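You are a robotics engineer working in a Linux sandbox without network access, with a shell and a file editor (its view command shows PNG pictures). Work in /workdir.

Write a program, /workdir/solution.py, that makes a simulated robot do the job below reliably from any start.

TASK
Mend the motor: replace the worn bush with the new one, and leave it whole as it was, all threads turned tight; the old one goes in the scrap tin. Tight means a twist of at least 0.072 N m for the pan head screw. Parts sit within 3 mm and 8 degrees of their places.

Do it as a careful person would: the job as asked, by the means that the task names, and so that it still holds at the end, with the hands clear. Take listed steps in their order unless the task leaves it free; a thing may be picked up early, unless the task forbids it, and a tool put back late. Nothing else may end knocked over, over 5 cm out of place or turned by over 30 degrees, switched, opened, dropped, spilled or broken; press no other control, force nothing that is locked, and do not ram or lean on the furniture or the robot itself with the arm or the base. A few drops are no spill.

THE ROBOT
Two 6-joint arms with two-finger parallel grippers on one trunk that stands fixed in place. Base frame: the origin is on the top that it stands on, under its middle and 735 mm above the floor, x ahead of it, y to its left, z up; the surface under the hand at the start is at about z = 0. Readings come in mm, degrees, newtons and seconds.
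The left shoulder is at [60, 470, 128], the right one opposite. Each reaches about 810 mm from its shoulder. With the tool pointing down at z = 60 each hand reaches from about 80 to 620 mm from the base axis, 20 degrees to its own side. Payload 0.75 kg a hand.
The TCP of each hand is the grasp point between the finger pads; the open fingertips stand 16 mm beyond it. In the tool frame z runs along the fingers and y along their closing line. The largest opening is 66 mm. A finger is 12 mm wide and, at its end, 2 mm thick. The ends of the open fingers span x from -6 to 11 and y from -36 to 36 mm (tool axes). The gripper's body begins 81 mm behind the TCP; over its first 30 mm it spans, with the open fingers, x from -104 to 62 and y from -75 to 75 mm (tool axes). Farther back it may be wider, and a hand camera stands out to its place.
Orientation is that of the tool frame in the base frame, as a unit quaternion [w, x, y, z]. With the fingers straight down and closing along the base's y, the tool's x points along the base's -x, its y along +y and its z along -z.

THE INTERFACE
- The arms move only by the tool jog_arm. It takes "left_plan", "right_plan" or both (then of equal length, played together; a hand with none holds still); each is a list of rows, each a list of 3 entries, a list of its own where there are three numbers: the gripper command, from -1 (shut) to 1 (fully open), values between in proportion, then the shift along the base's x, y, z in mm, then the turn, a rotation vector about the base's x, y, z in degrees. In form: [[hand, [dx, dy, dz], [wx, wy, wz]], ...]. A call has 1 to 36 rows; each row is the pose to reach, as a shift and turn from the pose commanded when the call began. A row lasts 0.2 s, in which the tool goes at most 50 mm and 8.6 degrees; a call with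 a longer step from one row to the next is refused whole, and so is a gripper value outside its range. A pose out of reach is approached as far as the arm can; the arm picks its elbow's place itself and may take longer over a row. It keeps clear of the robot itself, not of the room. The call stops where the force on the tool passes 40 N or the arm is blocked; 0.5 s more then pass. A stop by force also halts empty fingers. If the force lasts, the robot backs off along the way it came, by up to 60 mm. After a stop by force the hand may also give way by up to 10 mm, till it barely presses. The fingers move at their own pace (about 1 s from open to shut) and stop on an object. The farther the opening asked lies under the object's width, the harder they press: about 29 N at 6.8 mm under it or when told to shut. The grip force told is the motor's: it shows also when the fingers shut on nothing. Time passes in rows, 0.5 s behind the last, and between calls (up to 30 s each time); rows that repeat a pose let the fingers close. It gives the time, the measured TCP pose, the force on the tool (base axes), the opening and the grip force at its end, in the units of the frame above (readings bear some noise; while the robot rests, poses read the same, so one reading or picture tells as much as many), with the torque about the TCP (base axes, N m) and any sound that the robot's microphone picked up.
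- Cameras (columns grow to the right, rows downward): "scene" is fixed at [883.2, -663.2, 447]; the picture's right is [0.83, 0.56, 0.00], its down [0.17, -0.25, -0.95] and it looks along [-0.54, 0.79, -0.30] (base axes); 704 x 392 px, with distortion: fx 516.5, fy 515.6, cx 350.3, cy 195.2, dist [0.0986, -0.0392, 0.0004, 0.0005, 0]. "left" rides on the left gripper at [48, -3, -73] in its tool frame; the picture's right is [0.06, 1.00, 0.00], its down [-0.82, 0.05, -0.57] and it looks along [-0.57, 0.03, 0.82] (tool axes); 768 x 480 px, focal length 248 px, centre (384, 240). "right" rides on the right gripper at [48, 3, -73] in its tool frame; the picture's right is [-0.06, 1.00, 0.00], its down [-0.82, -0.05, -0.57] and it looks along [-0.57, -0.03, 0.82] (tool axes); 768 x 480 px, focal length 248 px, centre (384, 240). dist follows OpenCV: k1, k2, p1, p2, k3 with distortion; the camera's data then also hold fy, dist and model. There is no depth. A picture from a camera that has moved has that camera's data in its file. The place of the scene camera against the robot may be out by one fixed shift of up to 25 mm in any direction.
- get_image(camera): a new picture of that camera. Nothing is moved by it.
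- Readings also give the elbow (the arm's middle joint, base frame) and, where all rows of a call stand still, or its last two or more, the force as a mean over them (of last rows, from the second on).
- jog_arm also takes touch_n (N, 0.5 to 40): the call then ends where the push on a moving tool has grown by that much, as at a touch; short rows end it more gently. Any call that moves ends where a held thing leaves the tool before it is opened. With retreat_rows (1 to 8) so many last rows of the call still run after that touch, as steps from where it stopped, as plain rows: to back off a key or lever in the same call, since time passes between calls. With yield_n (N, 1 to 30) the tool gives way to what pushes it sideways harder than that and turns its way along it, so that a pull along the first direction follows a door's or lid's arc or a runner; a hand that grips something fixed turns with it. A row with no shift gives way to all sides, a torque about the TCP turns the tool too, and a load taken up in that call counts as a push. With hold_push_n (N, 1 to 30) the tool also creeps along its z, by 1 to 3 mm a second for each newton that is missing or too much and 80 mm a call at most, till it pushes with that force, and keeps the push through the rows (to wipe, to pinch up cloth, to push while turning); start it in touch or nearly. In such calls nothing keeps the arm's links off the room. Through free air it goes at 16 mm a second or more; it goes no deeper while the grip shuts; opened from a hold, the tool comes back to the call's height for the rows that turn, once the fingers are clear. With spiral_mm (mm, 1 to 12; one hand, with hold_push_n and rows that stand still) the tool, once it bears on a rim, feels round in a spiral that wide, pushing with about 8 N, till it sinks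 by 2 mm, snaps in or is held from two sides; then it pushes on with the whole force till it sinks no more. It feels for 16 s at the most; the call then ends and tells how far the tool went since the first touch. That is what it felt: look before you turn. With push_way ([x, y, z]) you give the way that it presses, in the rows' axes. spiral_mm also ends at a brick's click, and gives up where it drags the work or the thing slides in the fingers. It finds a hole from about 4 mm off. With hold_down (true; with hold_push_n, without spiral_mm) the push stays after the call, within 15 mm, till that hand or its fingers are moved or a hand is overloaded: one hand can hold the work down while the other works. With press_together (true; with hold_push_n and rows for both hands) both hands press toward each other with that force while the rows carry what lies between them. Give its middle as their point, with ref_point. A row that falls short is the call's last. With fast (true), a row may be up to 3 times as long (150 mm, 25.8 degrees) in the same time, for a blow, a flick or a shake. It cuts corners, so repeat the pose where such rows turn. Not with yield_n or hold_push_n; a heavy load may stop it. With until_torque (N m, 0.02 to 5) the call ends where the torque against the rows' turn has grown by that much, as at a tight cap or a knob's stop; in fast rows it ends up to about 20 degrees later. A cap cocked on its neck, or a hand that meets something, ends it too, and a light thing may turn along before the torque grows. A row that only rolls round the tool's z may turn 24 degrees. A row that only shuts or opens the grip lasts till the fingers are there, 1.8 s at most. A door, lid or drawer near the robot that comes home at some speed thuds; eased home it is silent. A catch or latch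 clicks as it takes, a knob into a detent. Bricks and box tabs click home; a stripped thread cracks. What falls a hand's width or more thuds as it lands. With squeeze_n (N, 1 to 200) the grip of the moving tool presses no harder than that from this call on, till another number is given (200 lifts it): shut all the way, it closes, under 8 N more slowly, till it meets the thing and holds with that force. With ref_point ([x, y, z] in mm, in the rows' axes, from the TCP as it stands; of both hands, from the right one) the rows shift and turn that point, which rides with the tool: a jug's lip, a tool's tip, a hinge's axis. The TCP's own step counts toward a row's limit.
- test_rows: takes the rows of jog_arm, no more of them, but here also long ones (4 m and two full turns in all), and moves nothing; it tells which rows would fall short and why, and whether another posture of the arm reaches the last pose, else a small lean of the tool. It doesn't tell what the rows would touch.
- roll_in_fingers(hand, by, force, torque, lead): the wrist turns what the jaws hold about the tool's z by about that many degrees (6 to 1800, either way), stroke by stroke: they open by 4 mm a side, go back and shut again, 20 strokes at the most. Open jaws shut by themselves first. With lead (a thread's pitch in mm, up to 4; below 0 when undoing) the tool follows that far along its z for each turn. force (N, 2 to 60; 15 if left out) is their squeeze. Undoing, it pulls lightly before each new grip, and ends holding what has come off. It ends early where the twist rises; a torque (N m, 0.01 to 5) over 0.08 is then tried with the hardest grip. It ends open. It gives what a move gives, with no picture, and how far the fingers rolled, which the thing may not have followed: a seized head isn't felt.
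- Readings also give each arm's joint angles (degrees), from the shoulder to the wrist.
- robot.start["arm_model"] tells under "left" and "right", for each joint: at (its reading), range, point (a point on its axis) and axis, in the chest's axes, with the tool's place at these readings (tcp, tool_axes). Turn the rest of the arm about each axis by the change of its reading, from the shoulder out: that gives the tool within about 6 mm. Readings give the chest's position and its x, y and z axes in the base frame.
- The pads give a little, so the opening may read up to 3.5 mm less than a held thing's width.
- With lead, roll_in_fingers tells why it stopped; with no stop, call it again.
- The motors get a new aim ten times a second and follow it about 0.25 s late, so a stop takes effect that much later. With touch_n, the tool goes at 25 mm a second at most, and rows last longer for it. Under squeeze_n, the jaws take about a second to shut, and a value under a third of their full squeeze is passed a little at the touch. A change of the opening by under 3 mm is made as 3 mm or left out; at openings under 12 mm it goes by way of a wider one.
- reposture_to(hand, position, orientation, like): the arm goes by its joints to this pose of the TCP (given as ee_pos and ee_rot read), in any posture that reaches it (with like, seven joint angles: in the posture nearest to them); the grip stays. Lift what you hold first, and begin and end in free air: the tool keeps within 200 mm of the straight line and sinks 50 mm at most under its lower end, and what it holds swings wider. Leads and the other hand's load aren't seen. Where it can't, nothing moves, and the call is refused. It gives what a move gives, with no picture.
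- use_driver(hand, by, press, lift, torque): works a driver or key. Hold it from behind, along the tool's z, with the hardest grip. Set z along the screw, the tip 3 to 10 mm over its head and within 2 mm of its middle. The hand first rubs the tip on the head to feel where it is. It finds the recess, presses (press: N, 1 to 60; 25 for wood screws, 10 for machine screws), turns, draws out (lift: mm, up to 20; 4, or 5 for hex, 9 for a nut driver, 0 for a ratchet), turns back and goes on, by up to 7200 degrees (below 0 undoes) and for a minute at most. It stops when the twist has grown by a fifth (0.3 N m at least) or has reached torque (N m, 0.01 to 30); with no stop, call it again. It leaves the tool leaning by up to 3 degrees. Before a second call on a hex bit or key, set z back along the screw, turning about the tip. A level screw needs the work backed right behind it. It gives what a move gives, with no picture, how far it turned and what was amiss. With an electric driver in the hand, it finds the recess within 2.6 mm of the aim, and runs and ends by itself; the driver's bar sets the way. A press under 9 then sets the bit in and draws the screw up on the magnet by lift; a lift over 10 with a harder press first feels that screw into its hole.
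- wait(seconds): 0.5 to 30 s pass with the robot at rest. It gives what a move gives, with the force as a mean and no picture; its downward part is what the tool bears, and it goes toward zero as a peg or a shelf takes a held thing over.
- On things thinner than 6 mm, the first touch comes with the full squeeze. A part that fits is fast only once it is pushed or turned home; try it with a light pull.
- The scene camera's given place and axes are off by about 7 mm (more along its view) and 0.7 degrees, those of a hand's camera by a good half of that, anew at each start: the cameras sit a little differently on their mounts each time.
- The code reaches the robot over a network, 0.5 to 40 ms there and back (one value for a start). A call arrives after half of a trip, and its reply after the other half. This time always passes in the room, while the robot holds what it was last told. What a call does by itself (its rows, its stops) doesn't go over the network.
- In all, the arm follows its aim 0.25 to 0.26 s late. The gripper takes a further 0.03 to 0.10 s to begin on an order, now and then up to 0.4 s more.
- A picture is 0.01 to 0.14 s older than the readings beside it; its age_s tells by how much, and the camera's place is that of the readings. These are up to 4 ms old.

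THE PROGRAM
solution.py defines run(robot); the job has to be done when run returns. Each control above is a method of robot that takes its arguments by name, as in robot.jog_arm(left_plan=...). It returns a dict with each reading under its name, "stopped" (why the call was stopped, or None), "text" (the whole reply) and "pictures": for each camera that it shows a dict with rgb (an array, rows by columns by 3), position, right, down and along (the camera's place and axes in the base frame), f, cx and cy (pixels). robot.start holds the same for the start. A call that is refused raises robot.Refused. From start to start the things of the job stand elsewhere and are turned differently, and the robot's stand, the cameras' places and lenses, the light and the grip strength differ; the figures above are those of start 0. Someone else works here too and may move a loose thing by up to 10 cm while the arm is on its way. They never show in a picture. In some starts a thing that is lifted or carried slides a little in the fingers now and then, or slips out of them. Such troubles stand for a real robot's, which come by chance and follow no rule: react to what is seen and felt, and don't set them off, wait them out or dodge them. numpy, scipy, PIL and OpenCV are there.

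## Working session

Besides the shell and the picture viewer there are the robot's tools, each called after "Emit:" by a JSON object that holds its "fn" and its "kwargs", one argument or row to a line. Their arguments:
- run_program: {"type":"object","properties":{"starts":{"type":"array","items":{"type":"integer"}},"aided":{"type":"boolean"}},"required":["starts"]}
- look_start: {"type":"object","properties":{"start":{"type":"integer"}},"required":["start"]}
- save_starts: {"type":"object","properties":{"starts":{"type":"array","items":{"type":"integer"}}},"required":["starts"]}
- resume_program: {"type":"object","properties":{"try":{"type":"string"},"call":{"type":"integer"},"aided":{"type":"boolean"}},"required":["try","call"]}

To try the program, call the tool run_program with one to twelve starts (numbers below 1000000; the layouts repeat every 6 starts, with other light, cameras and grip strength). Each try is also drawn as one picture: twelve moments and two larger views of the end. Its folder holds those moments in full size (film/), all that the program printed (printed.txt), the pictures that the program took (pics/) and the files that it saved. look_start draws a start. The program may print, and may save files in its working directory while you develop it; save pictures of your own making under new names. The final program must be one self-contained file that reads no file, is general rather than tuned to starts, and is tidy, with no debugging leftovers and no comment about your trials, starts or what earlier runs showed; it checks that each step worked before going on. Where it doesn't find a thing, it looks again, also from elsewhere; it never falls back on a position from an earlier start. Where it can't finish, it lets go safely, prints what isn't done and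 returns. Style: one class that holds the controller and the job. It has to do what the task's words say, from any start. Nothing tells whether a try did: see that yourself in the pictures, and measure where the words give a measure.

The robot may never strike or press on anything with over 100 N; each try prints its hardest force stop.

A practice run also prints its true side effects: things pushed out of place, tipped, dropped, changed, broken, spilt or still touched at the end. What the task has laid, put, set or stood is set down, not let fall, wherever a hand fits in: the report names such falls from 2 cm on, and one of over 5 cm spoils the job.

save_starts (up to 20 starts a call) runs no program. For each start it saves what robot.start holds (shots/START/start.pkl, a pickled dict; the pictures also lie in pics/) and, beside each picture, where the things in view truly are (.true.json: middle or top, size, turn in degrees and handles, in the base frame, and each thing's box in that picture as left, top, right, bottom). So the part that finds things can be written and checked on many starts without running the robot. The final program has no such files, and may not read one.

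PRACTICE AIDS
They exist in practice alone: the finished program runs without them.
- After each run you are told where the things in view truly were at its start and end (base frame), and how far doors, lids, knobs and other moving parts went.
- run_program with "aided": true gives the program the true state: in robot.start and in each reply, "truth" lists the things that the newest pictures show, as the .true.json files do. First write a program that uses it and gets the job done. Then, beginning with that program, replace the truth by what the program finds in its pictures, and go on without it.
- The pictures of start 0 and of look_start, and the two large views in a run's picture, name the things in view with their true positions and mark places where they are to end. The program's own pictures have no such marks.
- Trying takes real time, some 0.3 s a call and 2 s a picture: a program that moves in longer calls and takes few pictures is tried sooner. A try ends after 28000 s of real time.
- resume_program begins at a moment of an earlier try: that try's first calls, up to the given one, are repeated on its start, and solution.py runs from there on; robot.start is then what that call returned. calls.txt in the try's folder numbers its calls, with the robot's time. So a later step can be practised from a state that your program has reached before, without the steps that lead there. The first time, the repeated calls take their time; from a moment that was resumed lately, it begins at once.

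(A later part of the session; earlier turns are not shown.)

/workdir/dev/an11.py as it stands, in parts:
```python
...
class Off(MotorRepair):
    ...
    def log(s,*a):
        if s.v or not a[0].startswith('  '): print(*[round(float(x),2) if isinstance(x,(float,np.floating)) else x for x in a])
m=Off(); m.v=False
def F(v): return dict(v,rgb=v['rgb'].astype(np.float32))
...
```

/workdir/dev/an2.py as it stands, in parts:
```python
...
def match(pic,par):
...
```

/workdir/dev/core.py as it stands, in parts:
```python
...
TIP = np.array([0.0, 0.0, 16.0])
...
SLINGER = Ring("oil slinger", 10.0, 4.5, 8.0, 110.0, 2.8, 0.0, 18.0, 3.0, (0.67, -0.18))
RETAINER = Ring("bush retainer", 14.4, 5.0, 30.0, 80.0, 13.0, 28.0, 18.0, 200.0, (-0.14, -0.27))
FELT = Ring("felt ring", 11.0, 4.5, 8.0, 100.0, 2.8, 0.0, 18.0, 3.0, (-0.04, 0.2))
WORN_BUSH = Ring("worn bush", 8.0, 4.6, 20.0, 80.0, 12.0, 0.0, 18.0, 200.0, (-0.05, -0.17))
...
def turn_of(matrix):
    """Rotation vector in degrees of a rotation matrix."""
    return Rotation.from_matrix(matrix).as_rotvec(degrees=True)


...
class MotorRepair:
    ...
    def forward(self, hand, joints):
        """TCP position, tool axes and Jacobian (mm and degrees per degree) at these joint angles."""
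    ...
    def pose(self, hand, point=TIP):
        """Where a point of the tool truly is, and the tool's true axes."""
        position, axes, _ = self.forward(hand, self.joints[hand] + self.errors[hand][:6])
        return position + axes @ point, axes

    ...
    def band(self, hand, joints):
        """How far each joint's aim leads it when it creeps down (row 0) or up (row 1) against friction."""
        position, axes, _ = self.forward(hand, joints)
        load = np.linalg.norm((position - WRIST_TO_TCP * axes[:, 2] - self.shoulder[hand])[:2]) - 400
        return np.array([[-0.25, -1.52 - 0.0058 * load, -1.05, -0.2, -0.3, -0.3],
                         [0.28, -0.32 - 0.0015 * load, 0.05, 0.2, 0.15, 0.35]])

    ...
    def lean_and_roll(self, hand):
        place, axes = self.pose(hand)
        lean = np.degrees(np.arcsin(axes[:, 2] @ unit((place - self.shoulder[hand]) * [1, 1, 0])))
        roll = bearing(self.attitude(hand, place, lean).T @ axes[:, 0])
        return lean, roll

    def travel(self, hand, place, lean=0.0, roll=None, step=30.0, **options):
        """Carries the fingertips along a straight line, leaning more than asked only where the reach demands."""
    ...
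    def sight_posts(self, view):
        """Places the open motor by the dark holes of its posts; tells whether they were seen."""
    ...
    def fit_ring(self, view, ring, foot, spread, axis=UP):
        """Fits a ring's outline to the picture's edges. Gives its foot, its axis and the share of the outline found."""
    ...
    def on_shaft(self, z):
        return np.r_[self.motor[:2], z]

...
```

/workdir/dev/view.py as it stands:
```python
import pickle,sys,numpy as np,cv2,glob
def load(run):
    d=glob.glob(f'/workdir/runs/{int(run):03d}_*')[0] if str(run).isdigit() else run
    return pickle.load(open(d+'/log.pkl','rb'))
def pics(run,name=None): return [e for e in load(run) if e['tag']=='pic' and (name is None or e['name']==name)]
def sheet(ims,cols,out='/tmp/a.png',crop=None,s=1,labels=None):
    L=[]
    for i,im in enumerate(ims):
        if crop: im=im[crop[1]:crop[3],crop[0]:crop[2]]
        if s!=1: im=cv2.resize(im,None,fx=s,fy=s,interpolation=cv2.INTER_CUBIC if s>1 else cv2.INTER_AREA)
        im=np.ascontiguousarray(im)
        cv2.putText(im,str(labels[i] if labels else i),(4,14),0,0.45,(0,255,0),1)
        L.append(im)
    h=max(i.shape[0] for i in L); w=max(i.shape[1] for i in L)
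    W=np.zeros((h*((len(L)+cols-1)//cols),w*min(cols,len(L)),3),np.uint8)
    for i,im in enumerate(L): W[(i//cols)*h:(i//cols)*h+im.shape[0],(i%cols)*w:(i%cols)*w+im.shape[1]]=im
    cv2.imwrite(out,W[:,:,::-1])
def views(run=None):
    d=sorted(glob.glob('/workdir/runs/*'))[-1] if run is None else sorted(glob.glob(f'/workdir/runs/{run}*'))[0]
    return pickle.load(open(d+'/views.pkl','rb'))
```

```bash
cd /workdir; cat > /tmp/r.py <<'E'
import sys; sys.path.insert(0,'/workdir/dev')
from an11 import *
st=pickle.load(open('/workdir/runs/050_start32/ck_swap.pkl','rb'))
rec,chain=pickle.load(open('/workdir/runs/050_start32/rec.pkl','rb'))
m.__dict__.update(st)
for r in rec[-3:]:
    print(r['hand'],r['q0'],r['q'],len(r['aims']),r['aims'][-1])
m.joints['right']=rec[-1]['q']; m.aim['right']=rec[-1]['aims'][-1]
print(m.pose('right')[0],m.lean_and_roll('right'),st['places'])
def send(hand,aims,gaps=None,**o):
    p0,a0,_=m.forward(hand,m.aim[hand])
    for a in aims:
        p,ax,_=m.forward(hand,a); print(a,np.linalg.norm(p-p0).round(1),np.linalg.norm(turn_of(ax@a0.T)).round(1)); p0,a0=p,ax
    return False
m.send=send
m.travel('right',np.r_[st['places']['new bush'][:2],75],18,0.)
E
python3 /tmp/r.py
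```

```text
left [57.31 15.56 74.82 -0.71 71.2   0.81] [23.04  1.7  84.81 -0.79 93.01  0.91] 10 [22.92  1.42 83.56 -0.87 93.35  1.33]
right [22.69  0.97 85.   -2.41 95.44  0.89] [22.69  0.95 85.   -2.41 95.45  0.9 ] 1 [22.67  0.08 84.7  -2.32 95.44  0.75]
right [22.69  0.95 85.   -2.41 95.45  0.9 ] [62.63 37.89 38.58 -2.39 87.67  1.11] 13 [62.67 37.69 36.86 -2.33 87.75  1.3 ]
[336.97  48.67 192.51] (np.float64(17.54157403749501), 0.035087477026994614) {'oil slinger': array([ 380.7 , -197.23,   12.  ]), 'bush retainer': array([ 389.66, -262.6 ,   12.  ]), 'felt ring': array([ 379.38, -326.32,   12.  ]), 'new bush': array([340.52,  48.54,  12.  ])}
[62.6  33.65 47.63 -2.34 80.18  1.29] 18.4 0.9
[62.15 33.14 54.18 -2.35 74.03  1.28] 29.7 0.2
[62.08 35.51 59.28 -2.36 68.5   1.28] 50.3 2.0
[62.   36.46 63.3  -2.37 63.42  1.28] 29.4 0.2
```

```bash
cd /workdir; for n in 32 33 34 35 36 37 38 39 40 41 42 43; do f=runs/050_start$n/log.txt; echo "== $n miss $(grep -c '] miss' $f) straddles $(grep -c '] screw' $f) $(grep -E 'CHECKPOINT' $f | awk '{printf "%s:%s ", $4,$2}' | tr -d 's]' )"; grep -E "STOP|REFUSED|LOST|AGAIN|MISSED|not seen" $f | grep -v "twist\|torque" | cut -c1-150 | head -5; done; grep -h "STOP" runs/050_start33/log.txt | cut -c1-200 | head -3
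```

```text
== 32 miss 8 straddles 13 cal:87 u225:243 u45:481 u315:704 u135:903 capoff:938 off0:972 off1:1009 off2:1042 off3:1073 wap:1135 
[194 496s] STOP stopped in row 3 (right hand): the held thing left the tool; the commanded pose is now the measured one
[198 504s] STOP stopped in row 3 (right hand): the held thing left the tool; the commanded pose is now the measured one
[201 511s] STOP stopped in row 4 (right hand): the held thing left the tool; the commanded pose is now the measured one
[204 519s] STOP stopped in row 5 (right hand): the held thing left the tool; the commanded pose is now the measured one
[206 524s] STOP stopped in row 16 (right hand): the held thing left the tool; the commanded pose is now the measured one
== 33 miss 43 straddles 35 cal:88 u225:245 u45:481 u315:734 u135:942 capoff:976 off0:1012 off1:1047 off2:1087 off3:1118 wap:1181 on0:1234 on1:1282 on2:1325 on3:1365 capon:1432 t225:1620 t45:1884 t315:2169 t135:2348 end:2360 
[209 509s] STOP stopped in row 1 (right hand): the held thing left the tool; the commanded pose is now the measured one
[221 522s] STOP stopped in row 4 (right hand): the held thing left the tool; the commanded pose is now the measured one
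[241 554s] STOP stopped in row 10 (right hand): the held thing left the tool; the commanded pose is now the measured one
[253 568s] STOP stopped in row 5 (right hand): the held thing left the tool; the commanded pose is now the measured one
[267 593s] STOP stopped in row 16 (right hand): the held thing left the tool; the commanded pose is now the measured one
== 34 miss 7 straddles 11 cal:87 u225:246 u45:476 u315:664 u135:862 capoff:896 off0:930 off1:966 off2:1000 off3:1031 wap:1096 
[206 521s] STOP stopped in row 16 (right hand): the held thing left the tool; the commanded pose is now the measured one
[226 568s] STOP stopped in row 7 (right hand): the held thing left the tool; the commanded pose is now the measured one
[267 683s] STOP stopped in row 3 (right hand): the held thing left the tool; the commanded pose is now the measured one
[271 693s] STOP stopped in row 8 (right hand): the held thing left the tool; the commanded pose is now the measured one
[274 701s] STOP stopped in row 8 (right hand): the held thing left the tool; the commanded pose is now the measured one
== 35 miss 1 straddles 8 cal:88 u225:243 u45:474 u315:633 u135:798 capoff:838 off0:873 off1:912 off2:949 off3:981 wap:1044 
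== 36 miss 3 straddles 9 cal:88 u225:244 u45:479 u315:653 u135:821 capoff:855 off0:888 off1:925 off2:958 off3:988 wap:1049 
[214 546s] STOP stopped in row 16 (right hand): the held thing left the tool; the commanded pose is now the measured one
[256 670s] STOP stopped in row 3 (right hand): the held thing left the tool; the commanded pose is now the measured one
== 37 miss 5 straddles 10 cal:89 u225:250 u45:484 u315:666 u135:829 capoff:868 off0:911 off1:948 off2:983 off3:1013 wap:1080 
[206 517s] STOP stopped in row 5 (right hand): the held thing left the tool; the commanded pose is now the measured one
[218 530s] STOP stopped in row 5 (right hand): the held thing left the tool; the commanded pose is now the measured one
[345 884s] GRASP MISSED oil slinger 27.8
== 38 miss 6 straddles 11 cal:87 u225:239 u45:471 u315:630 u135:836 capoff:872 off0:906 off1:942 off2:980 off3:1010 wap:1073 
[244 645s] STOP stopped in row 10 (right hand): the held thing left the tool; the commanded pose is now the measured one
[257 659s] STOP stopped in row 8 (right hand): the held thing left the tool; the commanded pose is now the measured one
== 39 miss 20 straddles 27 cal:87 u225:243 u45:488 u315:652 u135:813 capoff:846 off0:878 off1:914 off2:950 off3:981 wap:1040 on0:1076 on1:1116 on2:1156 on3:1190 capon:1632 t225:1804 t45:2073 t315:2272 t135:2469 end:2480 
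[127 266s] STOP stopped in row 3 (right hand): the held thing left the tool; the commanded pose is now the measured one
[1041 1746s] STOP stopped in row 6 (right hand): the held thing left the tool; the commanded pose is now the measured one
[1069 1800s] STOP stopped in row 9 (right hand): the held thing left the tool; the commanded pose is now the measured one
[1121 1969s] STOP stopped in row 14 (right hand): the held thing left the tool; the commanded pose is now the measured one
[1220 2207s] STOP stopped in row 16 (right hand): the held thing left the tool; the commanded pose is now the measured one
== 40 miss 13 straddles 14 cal:88 u225:242 u45:483 u315:693 u135:895 capoff:930 off0:967 off1:1003 off2:1035 off3:1073 wap:1140 
[248 578s] STOP stopped in row 5 (right hand): the held thing left the tool; the commanded pose is now the measured one
[263 604s] STOP stopped in row 16 (right hand): the held thing left the tool; the commanded pose is now the measured one
[312 724s] STOP stopped in row 6 (right hand): the held thing left the tool; the commanded pose is now the measured one
[323 736s] STOP stopped in row 8 (right hand): the held thing left the tool; the commanded pose is now the measured one
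== 41 miss 16 straddles 24 cal:88 u225:243 u45:476 u315:640 u135:815 capoff:850 off0:881 off1:918 off2:954 off3:986 wap:1044 on0:1082 on1:1118 on2:1162 on3:1199 capon:1266 t225:1417 t45:1654 t315:1826 t135:2032 end:2044 
[265 720s] STOP stopped in row 16 (right hand): the held thing left the tool; the commanded pose is now the measured one
[747 1548s] STOP stopped in row 12 (right hand): the held thing left the tool; the commanded pose is now the measured one
[811 1701s] STOP stopped in row 16 (right hand): the held thing left the tool; the commanded pose is now the measured one
[835 1769s] STOP stopped in row 16 (right hand): the held thing left the tool; the commanded pose is now the measured one
[862 1822s] STOP stopped in row 7 (right hand): the held thing left the tool; the commanded pose is now the measured one
== 42 miss 6 straddles 11 cal:88 u225:240 u45:473 u315:649 u135:865 capoff:899 off0:932 off1:970 off2:1006 off3:1039 wap:1106 
[197 492s] STOP stopped in row 5 (right hand): the held thing left the tool; the commanded pose is now the measured one
[200 499s] STOP stopped in row 4 (right hand): the held thing left the tool; the commanded pose is now the measured one
[250 668s] STOP stopped in row 4 (right hand): the held thing left the tool; the commanded pose is now the measured one
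[289 777s] STOP stopped in row 16 (right hand): the held thing left the tool; the commanded pose is now the measured one
[300 790s] STOP stopped in row 10 (right hand): the held thing left the tool; the commanded pose is now the measured one
== 43 miss 3 straddles 8 cal:88 u225:242 u45:489 u315:655 u135:818 capoff:857 off0:891 off1:927 off2:961 off3:992 wap:1055 
[209 509s] STOP stopped in row 1 (right hand): the held thing left the tool; the commanded pose is now the measured one
[221 522s] STOP stopped in row 4 (right hand): the held thing left the tool; the commanded pose is now the measured one
[241 554s] STOP stopped in row 10 (right hand): the held thing left the tool; the commanded pose is now the measured one
```

```bash
cd /workdir; for n in 33 39 41; do echo == $n; sed -n '/CHECKPOINT swap/,/CHECKPOINT capon/p' runs/050_start$n/log.txt | grep -E "took|in hand|pressing|SEATED|heights|TRUE|heads|pattern" | cut -c1-170; done
```

```text
== 33
[605 1201s] took new bush [10.45 -0.   29.15] [10.15 -0.07 29.24] 0.85 14.8 28.7
[610 1208s] in hand new bush [ 0.29 -0.15  0.  ] [-0.03 -0.04 -0.  ] [-0.91  0.32 -0.01] 0.89
[622 1220s] pressing 0.8 [ 0.   -0.49  2.8 ] [4.7, 5.8, 4.2] 14.8
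[623 1222s] pressing 1.2 [0.34 0.22 1.95] [6.4, 5.9, 4.1] 14.8
[624 1225s] pressing 1.6 [ 0.01  0.05 -1.37] [6.0, 7.3, 1.3] 14.8
[626 1230s] pressing 0.6 [-0.28  0.8  -2.26] [1.2, 0.6, 3.0] 14.8
[631 1234s] SEATED new bush [-0.27 -0.01  0.1 ] 0.69
[651 1255s] took felt ring [ 9.35 -0.   20.49] [ 9.54 -0.04 20.44] 0.84 19.8 4.1
[655 1262s] in hand felt ring [-0.16 -0.32 -0.  ] [-0.42 -0.34 -0.01] [-1.86 -0.11 -0.04] 0.84
[667 1274s] pressing 0.8 [-0.51 -0.19 -2.72] [3.6, 5.6, 1.2] 19.8
[669 1278s] pressing 0.6 [ 0.05  1.   -2.02] [-1.1, 1.1, 6.6] 19.8
[674 1282s] SEATED felt ring [-0.02 -0.14  1.49] 0.82
[687 1295s] took bush retainer [ 7.48  0.   28.85] [ 6.96 -0.07 29.03] 0.87 27.7 29.2
[691 1302s] in hand bush retainer [-0.01 -0.31 -0.  ] [-0.02 -0.11 -0.  ] [-0.02  0.38 -0.  ] 0.91
[701 1313s] pressing 0.8 [-0.48  0.32 -7.7 ] [-0.3, -0.5, 1.1] 27.7
[703 1316s] pressing 0.6 [-0.2   1.08 -0.46] [0.1, -1.1, 8.1] 27.7
[708 1325s] SEATED bush retainer [-0.08 -0.02  3.02] 0.87
[721 1340s] took oil slinger [ 5.77 -0.   19.23] [ 4.47 -0.12 19.67] 0.91 18.4 3.5
[725 1346s] in hand oil slinger [0.32 0.13 0.  ] [ 0.09 -0.07 -0.01] [-1.64 -1.43 -0.05] 0.93
[737 1358s] pressing 0.8 [-0.02  0.2  -1.28] [0.2, 1.1, 2.5] 18.7
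[739 1361s] pressing 0.6 [ 0.91  1.46 -2.29] [0.0, 1.4, 9.4] 18.7
[744 1365s] SEATED oil slinger [-0.09 -0.01  1.95] 0.82
[761 1385s] cap in hand [-0.58  0.57 -0.59] [-0.17 -0.41  0.21] 32
[771 1403s] cap in hand [ 0.04  0.03 -0.02] [ 0.1  -0.35  0.3 ] 28
[771 1403s] heads [[-0.5, 1.2], [0.1, 1.6], [-0.2, 1.4], [-1.5, -2.8]] [0.93 0.8  0.93 0.25]
[771 1403s] pattern [-0.17  1.39 -0.06] [0.34 0.34 0.07 0.  ]
[781 1412s] heights [3.   2.75 2.25 3.5 ] [ 0.96 -1.8  14.74]
[781 1412s] TRUE ([([431.0, -52.0, 118.0], 0)], [(125.0, 0), (125.0, 0), (125.0, 0), (125.0, 0)])
[793 1423s] heights [2.5  4.   2.   4.25] [-0.13 -0.56  6.18]
[793 1423s] TRUE ([([430.0, -51.0, 110.0], 0)], [(116.0, 0), (116.0, 0), (116.0, 0), (116.0, 0)])
[795 1426s] pressing 0.6 [-0.57  0.32 -1.06] [-3.1, -0.6, 4.7] 29.2
== 39
[487 1055s] took new bush [ 8.31 -0.   29.73] [ 7.78 -0.02 29.89] 0.82 14.8 29.8
[491 1061s] in hand new bush [ 0.06 -0.13  0.  ] [-0.11 -0.05 -0.  ] [-0.47  0.24 -0.01] 0.85
[494 1065s] pressing 0.8 [0.25 0.71 0.97] [6.0, 5.9, 1.0] 14.8
[495 1067s] pressing 1.2 [ 0.04  0.26 -3.56] [6.2, 7.3, 0.8] 14.8
[497 1072s] pressing 0.6 [ 0.38  1.65 -2.43] [0.8, 0.9, 6.1] 14.8
[502 1076s] SEATED new bush [-0.05 -0.07  0.31] 0.6
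[515 1091s] took felt ring [ 3.42 -0.   18.92] [ 2.55 -0.09 19.2 ] 0.93 20.3 3.8
[519 1098s] in hand felt ring [0.35 0.04 0.  ] [ 0.11 -0.03 -0.  ] [-1.75 -0.49 -0.03] 0.93
[526 1106s] pressing 0.8 [-0.02 -0.24  2.98] [5.4, 5.9, 2.1] 20.3
[527 1108s] pressing 1.2 [-0.83 -0.48 -2.97] [6.1, 7.1, 0.3] 20.3
[529 1112s] pressing 0.6 [-0.49  0.42 -3.27] [0.3, 1.5, 5.0] 20.3
[534 1116s] SEATED felt ring [ 0.02 -0.27  1.14] 0.82
[547 1128s] took bush retainer [ 8.15 -0.   29.64] [ 7.54 -0.18 29.85] 0.93 27.7 30.4
[551 1135s] in hand bush retainer [ 0.   -0.34 -0.  ] [ 0.08 -0.11  0.  ] [0.15 0.43 0.  ] 0.91
[561 1146s] pressing 0.8 [-0.44 -0.32  3.19] [3.5, 4.5, 1.8] 27.7
[562 1149s] pressing 1.2 [ 0.3   0.08 -3.5 ] [3.3, 5.2, -1.3] 27.7
[564 1152s] pressing 0.6 [-0.31  0.98 -0.46] [-0.8, -1.0, 4.5] 27.7
[569 1156s] SEATED bush retainer [-0.07 -0.16  2.12] 0.84
[582 1171s] took oil slinger [ 4.36 -0.   19.22] [ 4.1  -0.04 19.31] 0.85 18.1 3.5
[586 1177s] in hand oil slinger [0.3  0.04 0.  ] [-0.08  0.04 -0.01] [-2.73  0.06 -0.06] 0.89
[588 1180s] pressing 0.8 [0.93 0.83 2.8 ] [2.6, 4.6, 3.2] 17.9
[589 1182s] pressing 1.2 [ 0.67  0.58 -5.23] [3.5, 6.2, -0.2] 18.8
[591 1186s] pressing 0.6 [ 0.87  1.39 -1.14] [-0.1, 1.2, 3.0] 18.8
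[596 1190s] SEATED oil slinger [-0.03 -0.06  3.23] 0.8
[615 1212s] cap in hand [-0.71 -0.7  -0.56] [-0.38 -0.4   0.3 ] 30
[625 1230s] cap in hand [-0.01  0.02  0.08] [-0.08 -0.3   0.23] 27
[625 1230s] heads [[0.5, 0.6], [0.6, -0.0], [0.4, 0.3], [0.3, -1.1]] [0.89 0.82 0.91 0.31]
[625 1230s] pattern [ 0.57  0.3  -0.35] [0.19 0.22 0.17 0.  ]
[629 1234s] heights [5.   4.75 4.5  5.25] [-0.08 -0.83 14.61]
[629 1234s] TRUE ([([430.0, -51.0, 118.0], 1)], [(125.0, 1), (124.0, 1), (125.0, 1), (124.0, 1)])
[637 1240s] heights [5.25 9.   4.5  5.5 ] [-0.35 -0.18  6.96]
[637 1240s] TRUE ([([430.0, -50.0, 110.0], 1)], [(118.0, 1), (120.0, 20), (117.0, 1), (117.0, 1)])
[640 1242s] cap in hand [ 0.03  0.01 -0.06] [ 0.1  -0.04  0.13] 28
[640 1242s] heads [[-0.6, 0.9], [-1.3, -0.1], [-0.7, 0.8], [-0.1, -0.8]] [0.8  0.73 0.91 0.33]
[640 1242s] pattern [-0.93  0.46 -0.01] [0.56 0.63 0.43 0.  ]
[644 1246s] heights [5.   4.5  4.5  5.25] [ 1.2   0.07 16.49]
[644 1246s] TRUE ([([432.0, -50.0, 120.0], 1)], [(127.0, 1), (126.0, 1), (127.0, 1), (127.0, 1)])
[656 1257s] heights [8.   7.75 8.75 9.5 ] [ 2.05 -0.76  6.54]
[656 1257s] TRUE ([([432.0, -51.0, 110.0], 2)], [(121.0, 27), (119.0, 35), (121.0, 9), (121.0, 21)])
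[659 1259s] cap in hand [-0.22 -0.13 -0.01] [-0.53  0.35  1.28] 27
[659 1259s] heads [[-0.7, 0.0], [0.7, 0.7], [-0.6, 0.3], [2.2, -0.9]] [0.85 0.87 0.75 0.31]
[659 1259s] pattern [-0.06  0.37 -0.52] [0.7  0.71 0.36 0.  ]
[662 1261s] heights [4.5  4.25 4.25 4.75] [ 0.38 -0.08 16.89]
[662 1261s] TRUE ([([431.0, -50.0, 120.0], 1)], [(127.0, 1), (126.0, 1), (126.0, 1), (127.0, 1)])
[673 1271s] heights [5.   7.   5.25 6.  ] [-0.12  0.02  4.45]
[673 1271s] TRUE ([([430.0, -50.0, 108.0], 2)], [(116.0, 2), (115.0, 0), (115.0, 0), (115.0, 0)])
[698 1302s] cap in hand [-0.85  0.23 -0.39] [-0.35 -0.57  0.42] 31
[709 1318s] cap in hand [ 0.06  0.03 -0.04] [0.12 0.14 0.04] 27
[709 1318s] heads [[-0.9, 0.7], [0.4, 0.5], [-0.4, 0.6], [0.1, 1.3]] [0.98 0.76 0.75 0.29]
[709 1318s] pattern [-0.23  0.68 -0.69] [0.4  0.36 0.29 0.  ]
[713 1322s] heights [5.75 4.5  4.75 5.  ] [ 0.43 -0.39 15.93]
[713 1322s] TRUE ([([431.0, -51.0, 120.0], 1)], [(127.0, 1), (126.0, 1), (126.0, 1), (127.0, 1)])
[725 1332s] heights [5.5  7.25 4.75 5.75] [-0.78 -1.26  7.44]
[725 1332s] TRUE ([([430.0, -52.0, 111.0], 2)], [(119.0, 2), (116.0, 2), (117.0, 1), (118.0, 2)])
[728 1334s] cap in hand [-0.02 -0.03  0.08] [-0.12 -0.13  0.07] 28
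[728 1334s] heads [[-0.3, 1.4], [-0.3, 1.3], [-0.5, 0.9], [0.3, 1.2]] [0.84 0.84 0.93 0.35]
[728 1334s] pattern [-0.33  1.22 -0.23] [0.17 0.19 0.2  0.  ]
[731 1337s] heights [5.25 4.5  4.5  5.25] [ 1.01 -0.58 16.16]
[731 1337s] TRUE ([([431.0, -51.0, 120.0], 1)], [(127.0, 1), (126.0, 1), (126.0, 1), (126.0, 1)])
[745 1350s] heights [4.5 8.  5.  7. ] [-0.25 -0.51  4.36]
[745 1350s] TRUE ([([431.0, -51.0, 108.0], 1)], [(115.0, 1), (115.0, 0), (115.0, 0), (115.0, 0)])
[748 1352s] cap in hand [ 0.2   0.16 -0.01] [ 0.49 -1.02  0.21] 30
[748 1352s] heads [[-0.6, 1.2], [-0.0, 1.1], [-0.4, 1.1], [0.4, 1.1]] [0.98 0.89 0.87 0.33]
[748 1352s] pattern [-0.27  1.17 -0.32] [0.16 0.16 0.12 0.  ]
[750 1353s] heights [5.25 4.5  4.5  5.25] [-0.11 -1.19 17.79]
[750 1353s] TRUE ([([431.0, -51.0, 121.0], 0)], [(128.0, 0), (128.0, 0), (128.0, 0), (128.0, 0)])
[762 1364s] heights [8.5  8.25 7.75 9.  ] [1.3  0.42 7.28]
[762 1364s] TRUE ([([432.0, -50.0, 111.0], 0)], [(121.0, 14), (121.0, 12), (121.0, 11), (121.0, 15)])
[787 1395s] cap in hand [-0.39 -1.65 -0.56] [-0.2  -0.41  0.33] 30
[798 1410s] cap in hand [ 0.05  0.01 -0.02] [ 0.07 -0.13  0.27] 26
[798 1410s] heads [[-0.5, -0.9], [-0.8, -0.8], [-0.6, -0.2], [0.2, -0.9]] [0.78 0.69 0.75 0.31]
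[798 1410s] pattern [-0.78 -0.51  0.56] [0.12 0.   0.11 0.  ]
[805 1417s] heights [6.   4.5  4.75 5.  ] [ 0.55  1.05 16.99]
[805 1417s] TRUE ([([431.0, -50.0, 121.0], 0)], [(127.0, 0), (127.0, 0), (127.0, 0), (127.0, 0)])
[821 1431s] heights [6.   6.75 4.5  6.75] [0.3  0.43 6.03]
[821 1431s] TRUE ([([430.0, -51.0, 110.0], 2)], [(118.0, 2), (115.0, 0), (116.0, 2), (116.0, 2)])
[824 1433s] cap in hand [-0.27 -0.21  0.04] [-0.89  0.95  0.6 ] 27
[824 1433s] heads [[-1.0, 0.0], [-1.0, 0.6], [-0.5, 0.8], [1.0, -0.6]] [0.76 0.82 0.82 0.25]
[824 1433s] pattern [-0.97  0.39  0.53] [0.31 0.22 0.27 0.  ]
[830 1438s] heights [5.   4.5  4.5  5.25] [ 1.13 -0.36 14.42]
[830 1438s] TRUE ([([431.0, -51.0, 118.0], 2)], [(126.0, 2), (124.0, 2), (125.0, 2), (125.0, 2)])
[842 1449s] heights [6.   7.75 4.75 7.75] [0.85 0.41 6.35]
[842 1449s] TRUE ([([431.0, -51.0, 110.0], 3)], [(119.0, 3), (115.0, 0), (117.0, 3), (117.0, 3)])
[845 1451s] cap in hand [-0.08 -0.05  0.04] [-0.11  0.26  0.52] 27
[845 1451s] heads [[-1.4, 0.8], [-0.6, 1.3], [-0.4, 0.9], [1.7, -0.6]] [0.82 0.8  0.89 0.33]
[845 1451s] pattern [-0.84  1.01 -0.09] [0.54 0.43 0.45 0.  ]
[849 1455s] heights [5.   4.5  4.5  5.25] [ 0.19 -1.43 14.68]
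[849 1455s] TRUE ([([430.0, -52.0, 118.0], 2)], [(126.0, 2), (123.0, 2), (125.0, 2), (125.0, 2)])
[859 1463s] heights [5.   7.75 4.5  8.25] [ 0.23 -0.83  6.87]
[859 1463s] TRUE ([([430.0, -52.0, 110.0], 3)], [(119.0, 3), (115.0, 3), (117.0, 2), (117.0, 3)])
[884 1495s] cap in hand [-0.72  0.47 -0.64] [-0.43 -0.49  0.18] 30
[895 1510s] cap in hand [0.02 0.01 0.05] [ 0.16 -0.19  0.2 ] 28
[895 1510s] heads [[-0.4, 1.0], [-0.7, 0.7], [-0.3, 0.1], [-0.1, -0.1]] [0.96 0.93 0.8  0.31]
[895 1510s] pattern [-0.41  0.57 -0.12] [0.37 0.39 0.45 0.  ]
[900 1515s] heights [5.   4.25 4.25 5.  ] [ 0.85  0.01 14.54]
[900 1515s] TRUE ([([431.0, -51.0, 118.0], 1)], [(125.0, 1), (124.0, 1), (124.0, 1), (125.0, 1)])
[913 1527s] heights [5.25 7.5  4.5  6.75] [ 0.25 -0.26  4.74]
[913 1527s] TRUE ([([430.0, -51.0, 108.0], 2)], [(116.0, 2), (115.0, 0), (115.0, 1), (115.0, 1)])
[916 1528s] cap in hand [-0.04 -0.04 -0.04] [-0.27  0.36  0.36] 28
[916 1528s] heads [[0.1, -0.8], [-0.5, 0.5], [-0.2, 0.5], [1.8, -0.8]] [0.69 0.87 0.78 0.29]
[916 1528s] pattern [-0.28  0.35  0.23] [0.   0.07 0.07 0.  ]
[918 1530s] heights [4.5  4.25 4.5  5.  ] [ 0.78 -0.96 17.68]
[918 1530s] TRUE ([([431.0, -52.0, 121.0], 1)], [(128.0, 1), (127.0, 1), (128.0, 1), (128.0, 1)])
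[931 1542s] heights [5.25 6.5  4.5  6.  ] [0.84 0.06 7.22]
[931 1542s] TRUE ([([431.0, -51.0, 111.0], 2)], [(119.0, 2), (116.0, 2), (117.0, 2), (118.0, 2)])
[934 1544s] cap in hand [ 0.    0.01 -0.02] [ 0.01 -0.06  0.1 ] 27
[934 1544s] heads [[-1.3, 0.5], [-0.5, 0.4], [-0.0, 0.6], [1.7, -0.8]] [0.93 0.67 0.76 0.33]
[934 1544s] pattern [-0.69  0.57  0.1 ] [0.61 0.   0.61 0.  ]
[937 1547s] heights [5.5  4.5  4.25 5.  ] [ 0.6  -1.19 17.17]
[937 1547s] TRUE ([([431.0, -52.0, 121.0], 1)], [(128.0, 1), (126.0, 1), (127.0, 1), (127.0, 1)])
[952 1560s] heights [5.   6.75 4.25 6.  ] [ 0.11 -0.79  8.13]
[952 1560s] TRUE ([([430.0, -52.0, 112.0], 2)], [(120.0, 2), (117.0, 2), (118.0, 2), (118.0, 2)])
[978 1593s] cap in hand [-0.26  0.25 -0.37] [-0.1  -0.52  0.38] 30
[989 1609s] cap in hand [-0.01 -0.05  0.01] [-0.09  0.06  0.16] 28
[989 1609s] heads [[-0.5, 0.7], [-0.5, 0.4], [0.1, 1.1], [-0.4, -0.9]] [0.85 0.85 0.75 0.31]
[989 1609s] pattern [-0.3   0.71  0.29] [0.37 0.43 0.45 0.  ]
[993 1612s] heights [5.   4.5  4.25 5.  ] [ 0.45 -1.15 16.12]
[993 1612s] TRUE ([([431.0, -52.0, 120.0], 1)], [(127.0, 1), (126.0, 1), (126.0, 1), (126.0, 1)])
[1006 1624s] heights [5.25 5.75 4.   5.5 ] [-0.38 -0.64  7.06]
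[1006 1624s] TRUE ([([430.0, -52.0, 110.0], 2)], [(118.0, 2), (116.0, 2), (117.0, 2), (117.0, 2)])
[1008 1627s] pressing 0.6 [-0.17  0.76 -0.82] [3.4, 3.5, 0.8] 29.1
== 41
[488 1056s] took new bush [ 7.07  0.   26.56] [ 6.85 -0.05 26.64] 0.8 14.7 33.1
[492 1062s] in hand new bush [0.25 0.02 0.  ] [-0.09 -0.12 -0.  ] [-0.95 -0.41 -0.01] 0.76
[500 1070s] pressing 0.8 [-0.04  0.64  0.52] [4.7, 4.2, 1.2] 14.7
[501 1072s] pressing 1.2 [ 0.61  0.49 -3.07] [3.5, 4.0, 1.4] 14.7
[503 1077s] pressing 0.6 [ 0.58  0.9  -1.85] [-2.0, -2.7, 9.1] 14.7
[508 1082s] SEATED new bush [-0.3   0.27  1.03] 0.73
[521 1097s] took felt ring [ 4.12 -0.   19.59] [ 3.73 -0.19 19.72] 0.89 19.9 4.7
[526 1105s] in hand felt ring [-0.01 -0.01 -0.  ] [ 0.07 -0.18 -0.  ] [ 0.58 -1.23 -0.01] 0.84
[531 1110s] pressing 0.8 [-0.06  0.69 -5.09] [2.2, 3.4, 1.3] 19.9
[533 1114s] pressing 0.6 [ 0.55  1.63 -3.78] [-0.2, -0.2, 8.7] 19.9
[538 1118s] SEATED felt ring [-0.43 -0.03  1.32] 0.84
[551 1131s] took bush retainer [ 7.89 -0.   28.49] [ 7.16 -0.16 28.73] 0.87 28.0 33.1
[555 1138s] in hand bush retainer [ 0.12 -0.25  0.  ] [ 0.03 -0.15  0.  ] [-0.18  0.19  0.  ] 0.87
[565 1149s] pressing 0.8 [ 0.98  0.38 -0.7 ] [5.0, 5.3, 0.6] 27.6
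[567 1153s] pressing 0.6 [0.89 2.55 5.92] [-3.5, -4.4, 14.4] 27.6
[568 1155s] pressing 1.0 [0.56 1.34 0.32] [4.5, 5.7, 0.0] 27.6
[569 1158s] pressing 1.4 [ 1.28  1.08 -0.83] [2.3, 4.6, 0.8] 27.6
[574 1162s] SEATED bush retainer [ 0.02 -0.25  2.37] 0.85
[586 1176s] took oil slinger [ 4.24 -0.   17.79] [ 3.83 -0.1  17.93] 0.93 17.8 3.7
[590 1182s] in hand oil slinger [-0.91 -0.88 -0.  ] [-1.13 -1.2  -0.01] [-1.62 -2.31 -0.06] 0.85
[596 1188s] pressing 0.8 [0.91 0.68 4.79] [1.8, 3.6, 3.8] 17.8
[597 1190s] pressing 1.2 [ 0.71  0.38 -1.33] [3.5, 5.0, 0.9] 18.9
[599 1194s] pressing 0.6 [ 1.38  1.84 -0.71] [0.9, -0.1, 8.9] 18.9
[604 1199s] SEATED oil slinger [-0.07 -0.05  2.24] 0.82
[621 1218s] cap in hand [-0.52 -0.88 -0.08] [ 0.03 -0.11  0.42] 31
[634 1239s] cap in hand [ 0.01 -0.02 -0.1 ] [-0.02 -0.37  3.8 ] 27
[634 1239s] heads [[-0.9, 0.1], [-0.4, 0.1], [-0.7, 0.2], [0.3, 0.3]] [0.91 0.87 0.95 0.29]
[634 1239s] pattern [-0.64  0.2  -0.2 ] [0.17 0.14 0.14 0.  ]
[639 1244s] heights [2.5  2.75 2.25 3.  ] [ 0.25 -0.79 17.29]
[639 1244s] TRUE ([([429.0, -50.0, 121.0], 1)], [(128.0, 1), (127.0, 1), (127.0, 1), (128.0, 1)])
[652 1255s] heights [3.25 3.75 2.25 3.25] [ 0.63 -0.38  7.09]
[652 1255s] TRUE ([([429.0, -50.0, 111.0], 1)], [(118.0, 1), (117.0, 1), (117.0, 1), (118.0, 1)])
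[654 1258s] pressing 0.6 [0.59 0.62 2.04] [3.5, 4.0, 2.2] 28.7
[655 1261s] pressing 1.0 [ 0.5   0.28 -1.07] [2.2, 5.2, 1.2] 28.7
```

```bash
cd /workdir; sed -n '/CHECKPOINT u45/,/CHECKPOINT u315/p' runs/050_start33/log.txt | grep -v "] view\|settled" | cut -c1-150 | head -50; for n in 32 33 34 35 36 37 38 39 40 41 42 43; do echo "$n $(awk '/\] screw/{a=$4; n[a]++} /\] miss/{m[a]++} END{for(k in n) printf "%s:%d/%d ",k,n[k],m[k]}' runs/050_start$n/log.txt)"; done
```

```text
[187 481s] CHECKPOINT u45 call 187
[187 481s] TRUTH [(' end cap', [431.0, -49.0, 104.0], 0), ('ad screw', [405.0, -24.0, 110.0], 0), ('ad screw', [406.0, -75.0, 115.0], 0), ('ad screw',
[192 488s] cap moved [ 0.68  0.73 -0.39] [-0.34  0.03  1.3 ] 28
[195 491s] screw 315 [466.6 -70.8 115. ] 6.0 -83.73 [0.59 0.32 5.07]
[196 494s] miss 0 top 2.5 [-1.14  2.43  4.64] 0.0 23.4
[197 497s] miss 0 top 2.5 [-1.45  3.49  4.41] 0.0 22.8
[203 502s] cap moved [-0.5  -0.34 -0.58] [-0.23 -0.43  1.38] 17
[207 506s] screw 315 [466.14 -71.11 115.  ] 6.25 -83.78 [0.23 0.03 3.17]
[208 509s] miss 0 top 2.5 [-0.21  0.25  5.  ] 0.0 4.8
[209 509s] STOP stopped in row 1 (right hand): the held thing left the tool; the commanded pose is now the measured one
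[216 515s] cap moved [-0.18  0.05 -0.52] [-0.14 -0.28  1.38] 13
[219 518s] screw 315 [465.96 -71.06 115.  ] 6.0 -84.09 [-1.39 -0.68  1.06]
[221 522s] STOP stopped in row 4 (right hand): the held thing left the tool; the commanded pose is now the measured one
[222 523s] torque 0.04 True -28.51 1.87 0.0
[223 527s] miss 90 top 2.5 [-0.62 -0.77  4.55] 0.0 22.4
[224 530s] miss 90 top 2.7 [-1.25  0.57  4.46] 0.0 22.6
[230 535s] cap moved [-0.05  0.12 -0.25] [-0.26 -0.07  1.36] 20
[233 538s] screw 315 [465.9  -70.95 115.  ] 6.0 -84.05 [ 1.48 -0.06  1.38]
[235 545s] torque 0.04 False -99.44 0.77 7.2
[240 551s] screw 315 [465.9  -70.95 115.  ] 6.0 -84.05 [-0.22  0.18  2.98]
[241 554s] STOP stopped in row 10 (right hand): the held thing left the tool; the commanded pose is now the measured one
[248 560s] cap moved [ 0.26 -0.34 -0.45] [-0.17 -0.28  1.27] 16
[251 563s] screw 315 [466.12 -71.32 115.  ] 6.0 -84.01 [-0.01 -0.21  2.34]
[253 568s] STOP stopped in row 5 (right hand): the held thing left the tool; the commanded pose is now the measured one
[260 573s] cap moved [-0.1  -0.09 -0.46] [-0.27 -0.16  1.72] 20
[263 576s] screw 315 [466.21 -71.21 115.  ] 6.25 -84.12 [-1.05 -0.1   5.25]
[267 593s] STOP stopped in row 16 (right hand): the held thing left the tool; the commanded pose is now the measured one
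[274 599s] cap moved [ 0.25 -0.84 -0.56] [-0.16 -0.22  0.34] 15
[278 603s] screw 315 [465.86 -72.68 115.  ] 5.75 -83.49 [-1.27  0.25  1.  ]
[284 628s] STOP stopped in row 18 (right hand): the held thing left the tool; the commanded pose is now the measured one
[291 634s] cap moved [-0.11 -0.23 -0.49] [-0.29 -0.2  -0.05] 19
[297 640s] screw 315 [465.57 -73.08 115.  ] 5.75 -83.11 [-1.18 -0.22  4.05]
[319 734s] CHECKPOINT u315 call 319
32 45:2/0 135:5/4 225:2/0 315:4/4 
33 45:5/5 135:7/11 225:5/3 315:18/24 
34 45:2/0 135:3/4 225:2/2 315:4/1 
35 45:2/0 135:2/0 225:2/0 315:2/1 
36 45:2/0 135:2/1 225:2/1 315:3/1 
37 45:2/0 135:2/1 225:2/2 315:4/2 
38 45:2/0 135:5/5 225:2/0 315:2/1 
39 45:7/4 135:8/3 225:5/3 315:7/10 
40 45:2/0 135:5/5 225:2/1 315:5/7 
41 45:5/1 135:9/9 225:4/1 315:6/5 
42 45:2/0 135:5/5 225:2/0 315:2/1 
43 45:2/0 135:2/1 225:2/0 315:2/2 
```

```bash
cd /workdir; for n in 33 39 41; do echo == $n;  sed -n '/CHECKPOINT capon/,$p' runs/050_start$n/log.txt | grep -E "torque|CHECK|TRUTH" | grep -v "STOP" | cut -c1-110 | awk '{if($3=="torque"){printf "%s/%s/%s ",$5,$6,$7}else if($3=="CHECKPOINT")print $4}'; done; grep -B12 -A6 "GRASP MISSED" runs/050_start37/log.txt | cut -c1-200; ls runs/050_start33; cat runs/050_start33/printed.txt | head
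```

```text
== 33
capon
False/99.31/0.2 True/86.88/2.04 False/99.29/1.15 True/32.08/0.95 t225
False/53.3/1.3 True/45.92/1.29 False/53.11/1.22 True/26.01/1.19 t45
True/53.49/-0.04 True/80.31/0.16 True/74.76/0.81 False/99.51/0.91 True/35.43/1.91 t315
True/39.16/0.62 True/79.55/1.87 t135
end
== 39
capon
True/7.53/2.72 False/99.31/1.02 True/61.63/2.13 t225
False/53.75/0.93 False/53.24/1.1 True/42.35/0.91 True/45.4/0.62 t45
True/66.74/0.85 True/29.76/1.79 t315
True/41.46/1.08 True/23.88/0.73 t135
end
== 41
capon
True/37.84/1.75 True/40.74/1.98 t225
True/11.93/0.63 True/15.81/0.83 t45
True/12.52/0.35 True/51.23/2.05 t315
True/20.68/0.57 True/57.5/1.41 t135
end
[318 846s] settled 1 [-0.59 -0.58  0.61 -0.24  0.14  0.08]
[323 850s] settled 4 [-0.37 -0.59 -0.11 -0.14  0.41 -0.1 ]
[326 853s] view 25 right tip [430.64 -42.35 124.71] gap 29.3
[326 853s] cap in hand [-0.15  0.3  -0.4 ] [-0.08 -0.13  0.02] 27
[327 855s] cap lift [-1.16  0.08 16.4 ] [0.5, 2.3, 1.7] [0.3, 0.3, -1.8]
[329 856s] view 26 right tip [429.48 -42.26 141.5 ] gap 29.3
[335 868s] CHECKPOINT capoff call 335
[335 868s] TRUTH [(' end cap', [477.0, -281.0, 42.0], 0), ('ad screw', [464.0, -247.0, 48.0], 0), ('ad screw', [444.0, -294.0, 48.0], 0), ('ad screw', [491.0, -315.0, 48.0], 0), ('ad screw', [512.0, -
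[341 878s] view 27 right tip [435.25 -43.44 185.08] gap 35.1
[341 878s] posts 3 [-0.69  0.41  0.73] [-0.1  -0.04  0.05 -0.02  0.06  0.05]
[343 881s] settled 0 [ 1.49 -0.02  1.66  0.18  0.12 -0.17]
[344 882s] settled 0 [-0.51  0.02  0.83  0.18 -0.02 -0.13]
[345 884s] GRASP MISSED oil slinger 27.8
[351 889s] view 28 right tip [431.08 -41.09 185.73] gap 36.0
[351 889s] posts 3 [0.2  0.03 0.03] [-0.03 -0.03  0.04 -0.01 -0.01  0.04]
[353 891s] settled 0 [ 0.02  0.4   0.51  0.   -0.15  0.03]
[355 893s] settled 1 [-0.27  0.89  0.43  0.2  -0.1   0.06]
[358 896s] view 29 right tip [434.96 -38.51 114.44] gap 19.4
[358 896s] took oil slinger [ 4.84 -0.   19.08] [ 3.88 -0.06 19.4 ] 0.87 19.4 4.7
calls.txt
ck_cal.pkl
ck_capoff.pkl
ck_capon.pkl
ck_end.pkl
ck_off0.pkl
ck_off1.pkl
ck_off2.pkl
ck_off3.pkl
ck_on0.pkl
ck_on1.pkl
ck_on2.pkl
ck_on3.pkl
ck_swap.pkl
ck_t135.pkl
ck_t225.pkl
ck_t315.pkl
ck_t45.pkl
ck_u135.pkl
ck_u225.pkl
ck_u315.pkl
ck_u45.pkl
film
film.png
log.txt
pics
printed.txt
rec.pkl
solution.py
views.pkl
```

```bash
cd /workdir; cat > dev/an20.py <<'E'
import sys; sys.path.insert(0,'/workdir/dev')
from an11 import *
from collections import defaultdict
S=defaultdict(list)
for d in sorted(glob.glob('/workdir/runs/%s_*'%sys.argv[1])):
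    st=pickle.load(open(d+'/ck_cal.pkl','rb')); m.__dict__.update(st)
    rec,chain=pickle.load(open(d+'/rec.pkl','rb'))
    ck={k:pickle.load(open(f,'rb'))['n'] for f in glob.glob(d+'/ck_*.pkl') for k in [f.split('ck_')[1][:-4]]}
    order=sorted(ck,key=ck.get)
    for r in rec:
        name=next((k for k in order if ck[k]>=r['n']),None)
        if not name or name[0] not in 'ut' or len(r['aims'])<6 or np.ptp(r['aims'][:,5])<20 or np.ptp(r['aims'][:,0])>0.01: continue
        def tip(q):
            p,a,_=m.forward('right',q+m.errors['right'][:6]); return p+a@TIP
        tapped=np.ptp(r['aims'][:,1])>0.01
        S[name].append((tip(r['q0'])[2]-115,tip(r['q'])[2]-115,tapped,6.9<r['gap']<10.5,r['ok'],tip(r['aims'][-1]-m.band('right',r['q']).mean(0))[2]-115,*(r['q']-r['aims'][-1]+m.band('right',r['q']).mean(0))[1:3],r['gap']))
for k,v in S.items():
    v=np.array(v); print(k,len(v),'held %.2f ok %.2f tapped %.2f'%(v[:,3].mean(),v[:,4].mean(),v[:,2].mean()),'z pct',np.percentile(v[:,1],[5,25,50,75,95]),'rest z',np.median(v[:,5]).round(1),'dq',np.median(v[:,6:8],0),'tap dz',np.percentile((v[:,1]-v[:,0])[v[:,2]>0],[10,50,90]) if v[:,2].any() else '','miss z',np.percentile(v[v[:,3]==0,1],[10,50,90]) if (v[:,3]==0).any() else '')
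E
python3 dev/an20.py 050
```

```text
u225 396 held 0.92 ok 1.00 tapped 0.08 z pct [0.2  1.24 1.99 2.79 4.17] rest z 0.2 dq [-0.23  0.06] tap dz [-3.81 -2.13 -0.63] miss z [0.79 2.76 4.36]
u45 747 held 0.97 ok 1.00 tapped 0.12 z pct [1.99 2.35 2.57 2.88 3.38] rest z -6.2 dq [-0.69 -0.28] tap dz [-0.54 -0.12  0.29] miss z [1.78 1.99 2.55]
u315 429 held 0.84 ok 0.95 tapped 0.32 z pct [1.19 2.04 3.31 4.62 6.54] rest z 1.6 dq [-0.24  0.08] tap dz [-3.22 -0.91  1.66] miss z [2.18 5.06 7.36]
u135 423 held 0.84 ok 0.97 tapped 0.27 z pct [1.06 2.11 3.2  4.52 6.68] rest z 1.7 dq [-0.19  0.06] tap dz [-3.41 -1.34  1.77] miss z [2.26 5.25 7.41]
t225 101 held 0.83 ok 0.92 tapped 0.22 z pct [0.95 1.87 2.67 3.63 5.09] rest z 2.7 dq [-0.14  0.15] tap dz [-3.    0.64  3.42] miss z [2.43 4.04 5.39]
t45 186 held 0.90 ok 0.96 tapped 0.16 z pct [1.91 2.36 2.75 3.31 4.67] rest z -3.6 dq [-0.57 -0.15] tap dz [-1.93 -0.95  1.54] miss z [1.95 4.48 5.61]
t315 111 held 0.61 ok 0.86 tapped 0.37 z pct [0.88 1.94 3.87 5.38 7.12] rest z 3.0 dq [-0.17  0.14] tap dz [-2.44  0.51  3.82] miss z [2.29 5.29 7.85]
t135 103 held 0.75 ok 0.87 tapped 0.41 z pct [1.53 2.52 4.02 5.21 7.06] rest z 2.9 dq [-0.19  0.01] tap dz [-2.27 -0.66  1.62] miss z [2.72 5.14 7.13]
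```

```bash
cd /workdir
python3 - <<'E'
import re,glob,numpy as np
from collections import defaultdict
S=defaultdict(list)
for f in sorted(glob.glob('/workdir/runs/050*/log.txt')):
    for l in open(f):
        m=re.match(r'\[.*?\] ring (\w+ \w+) \[(.*?)\] (\S+) (\S+) \[(.*?)\] (\S+)',l)
        if m:
            z=float(m[2].split()[2])
            S[m[1]+(' tin' if z>14 else '')].append([float(m[3]),float(m[4]),*map(float,m[5].split()),float(m[6])])
for k,v in S.items():
    v=np.array(v); print(k,len(v),'min',v.min(0),'max',v.max(0))
E
cat > dev/an21.py <<'E'
import sys; sys.path.insert(0,'/workdir/dev')
from an11 import *
from collections import defaultdict
S=defaultdict(list)
R=(SLINGER,RETAINER,FELT,WORN_BUSH)
for d in sorted(glob.glob('/workdir/runs/%s_*'%sys.argv[1])):
    V=pickle.load(open(d+'/views.pkl','rb'))
    ck={k:pickle.load(open(f,'rb'))['n'] for f in glob.glob(d+'/ck_*.pkl') for k in [f.split('ck_')[1][:-4]]}
    first=[next(v for v in V if v['n']>ck[k]) for k in ('capoff','off0','off1','off2')]
    for i,v in enumerate(first):
        m.motor=v['motor'].copy(); m.log=lambda *a:None; m.sight_posts(F(v))
        for r,tag in ((R[i],'there'),(R[i-1],'gone'))[:2 if i else 1]:
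            foot,_,share=m.fit_ring(F(v),r,m.on_shaft(r.seat),[0.3,0.3,4,0.01,0.01]); S[r.name+' '+tag].append((foot[2]-r.seat,share))
for k,v in S.items(): v=np.array(v); print(k,'z',v[:,0].round(1),'share',v[:,1])
E
python3 dev/an21.py 050
```

```text
oil slinger 15 min [ 0.62  0.96  0.57 -0.12 -0.95] max [ 0.63  0.98  0.71 -0.07 -0.76]
bush retainer 15 min [ 0.5   0.85  0.01  0.02 -0.3 ] max [ 0.55  0.93  0.03  0.09 -0.18]
felt ring 15 min [ 0.54  0.96 -0.01  0.2  -0.56] max [ 0.59  1.    0.02  0.24 -0.37]
worn bush 24 min [ 0.61  0.82  0.07  0.05 -0.98] max [ 0.63  1.    0.14  0.17 -0.7 ]
worn bush tin 12 min [ 0.63  0.89  0.14  0.09 -1.14] max [ 0.63  0.98  0.29  0.19 -0.86]
new bush 27 min [ 0.53  0.93  0.18  0.37 -0.65] max [ 0.62  1.    0.21  0.49 -0.37]
oil slinger there z [1.3 0.9 1.2 1.5 1.6 0.5 1.6 1.2 1.3 1.4 0.5 1.6] share [0.87 0.87 0.89 0.87 0.89 0.84 0.85 0.87 0.82 0.87 0.82 0.87]
bush retainer there z [1.  1.4 1.6 1.2 1.3 1.4 1.1 1.8 1.1 1.3 1.4 1.7] share [0.87 0.8  0.89 0.85 0.85 0.84 0.78 0.84 0.76 0.82 0.8  0.82]
oil slinger gone z [-0.3  1.5  1.6  2.6  1.4  1.3  0.1  2.8  0.9  0.4  2.4  0.4] share [0.65 0.44 0.45 0.36 0.64 0.6  0.62 0.58 0.53 0.62 0.51 0.55]
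felt ring there z [ 0.8  0.3  1.6  0.5  1.9  0.8 -0.   0.3  0.8  1.2  0.4  1.5] share [0.91 0.84 0.87 0.84 0.87 0.82 0.82 0.87 0.76 0.84 0.85 0.85]
bush retainer gone z [-0.5 -1.6 -0.6 -1.2 -0.1 -1.  -2.  -1.7 -0.3 -0.9 -1.5 -0.5] share [0.62 0.64 0.58 0.62 0.62 0.65 0.6  0.56 0.58 0.55 0.53 0.71]
worn bush there z [ 0.6  0.2  0.2  0.2  0.3  0.4  0.3  0.2  0.   0.4 -0.  -1.1] share [0.62 0.53 0.58 0.45 0.62 0.64 0.49 0.62 0.6  0.62 0.6  0.62]
felt ring gone z [ 0.9 -1.7 -0.4  2.9  1.1 -0.2 -0.7 -0.1  1.7 -0.1 -0.3 -0.1] share [0.49 0.44 0.49 0.49 0.47 0.49 0.38 0.51 0.45 0.55 0.45 0.53]
```

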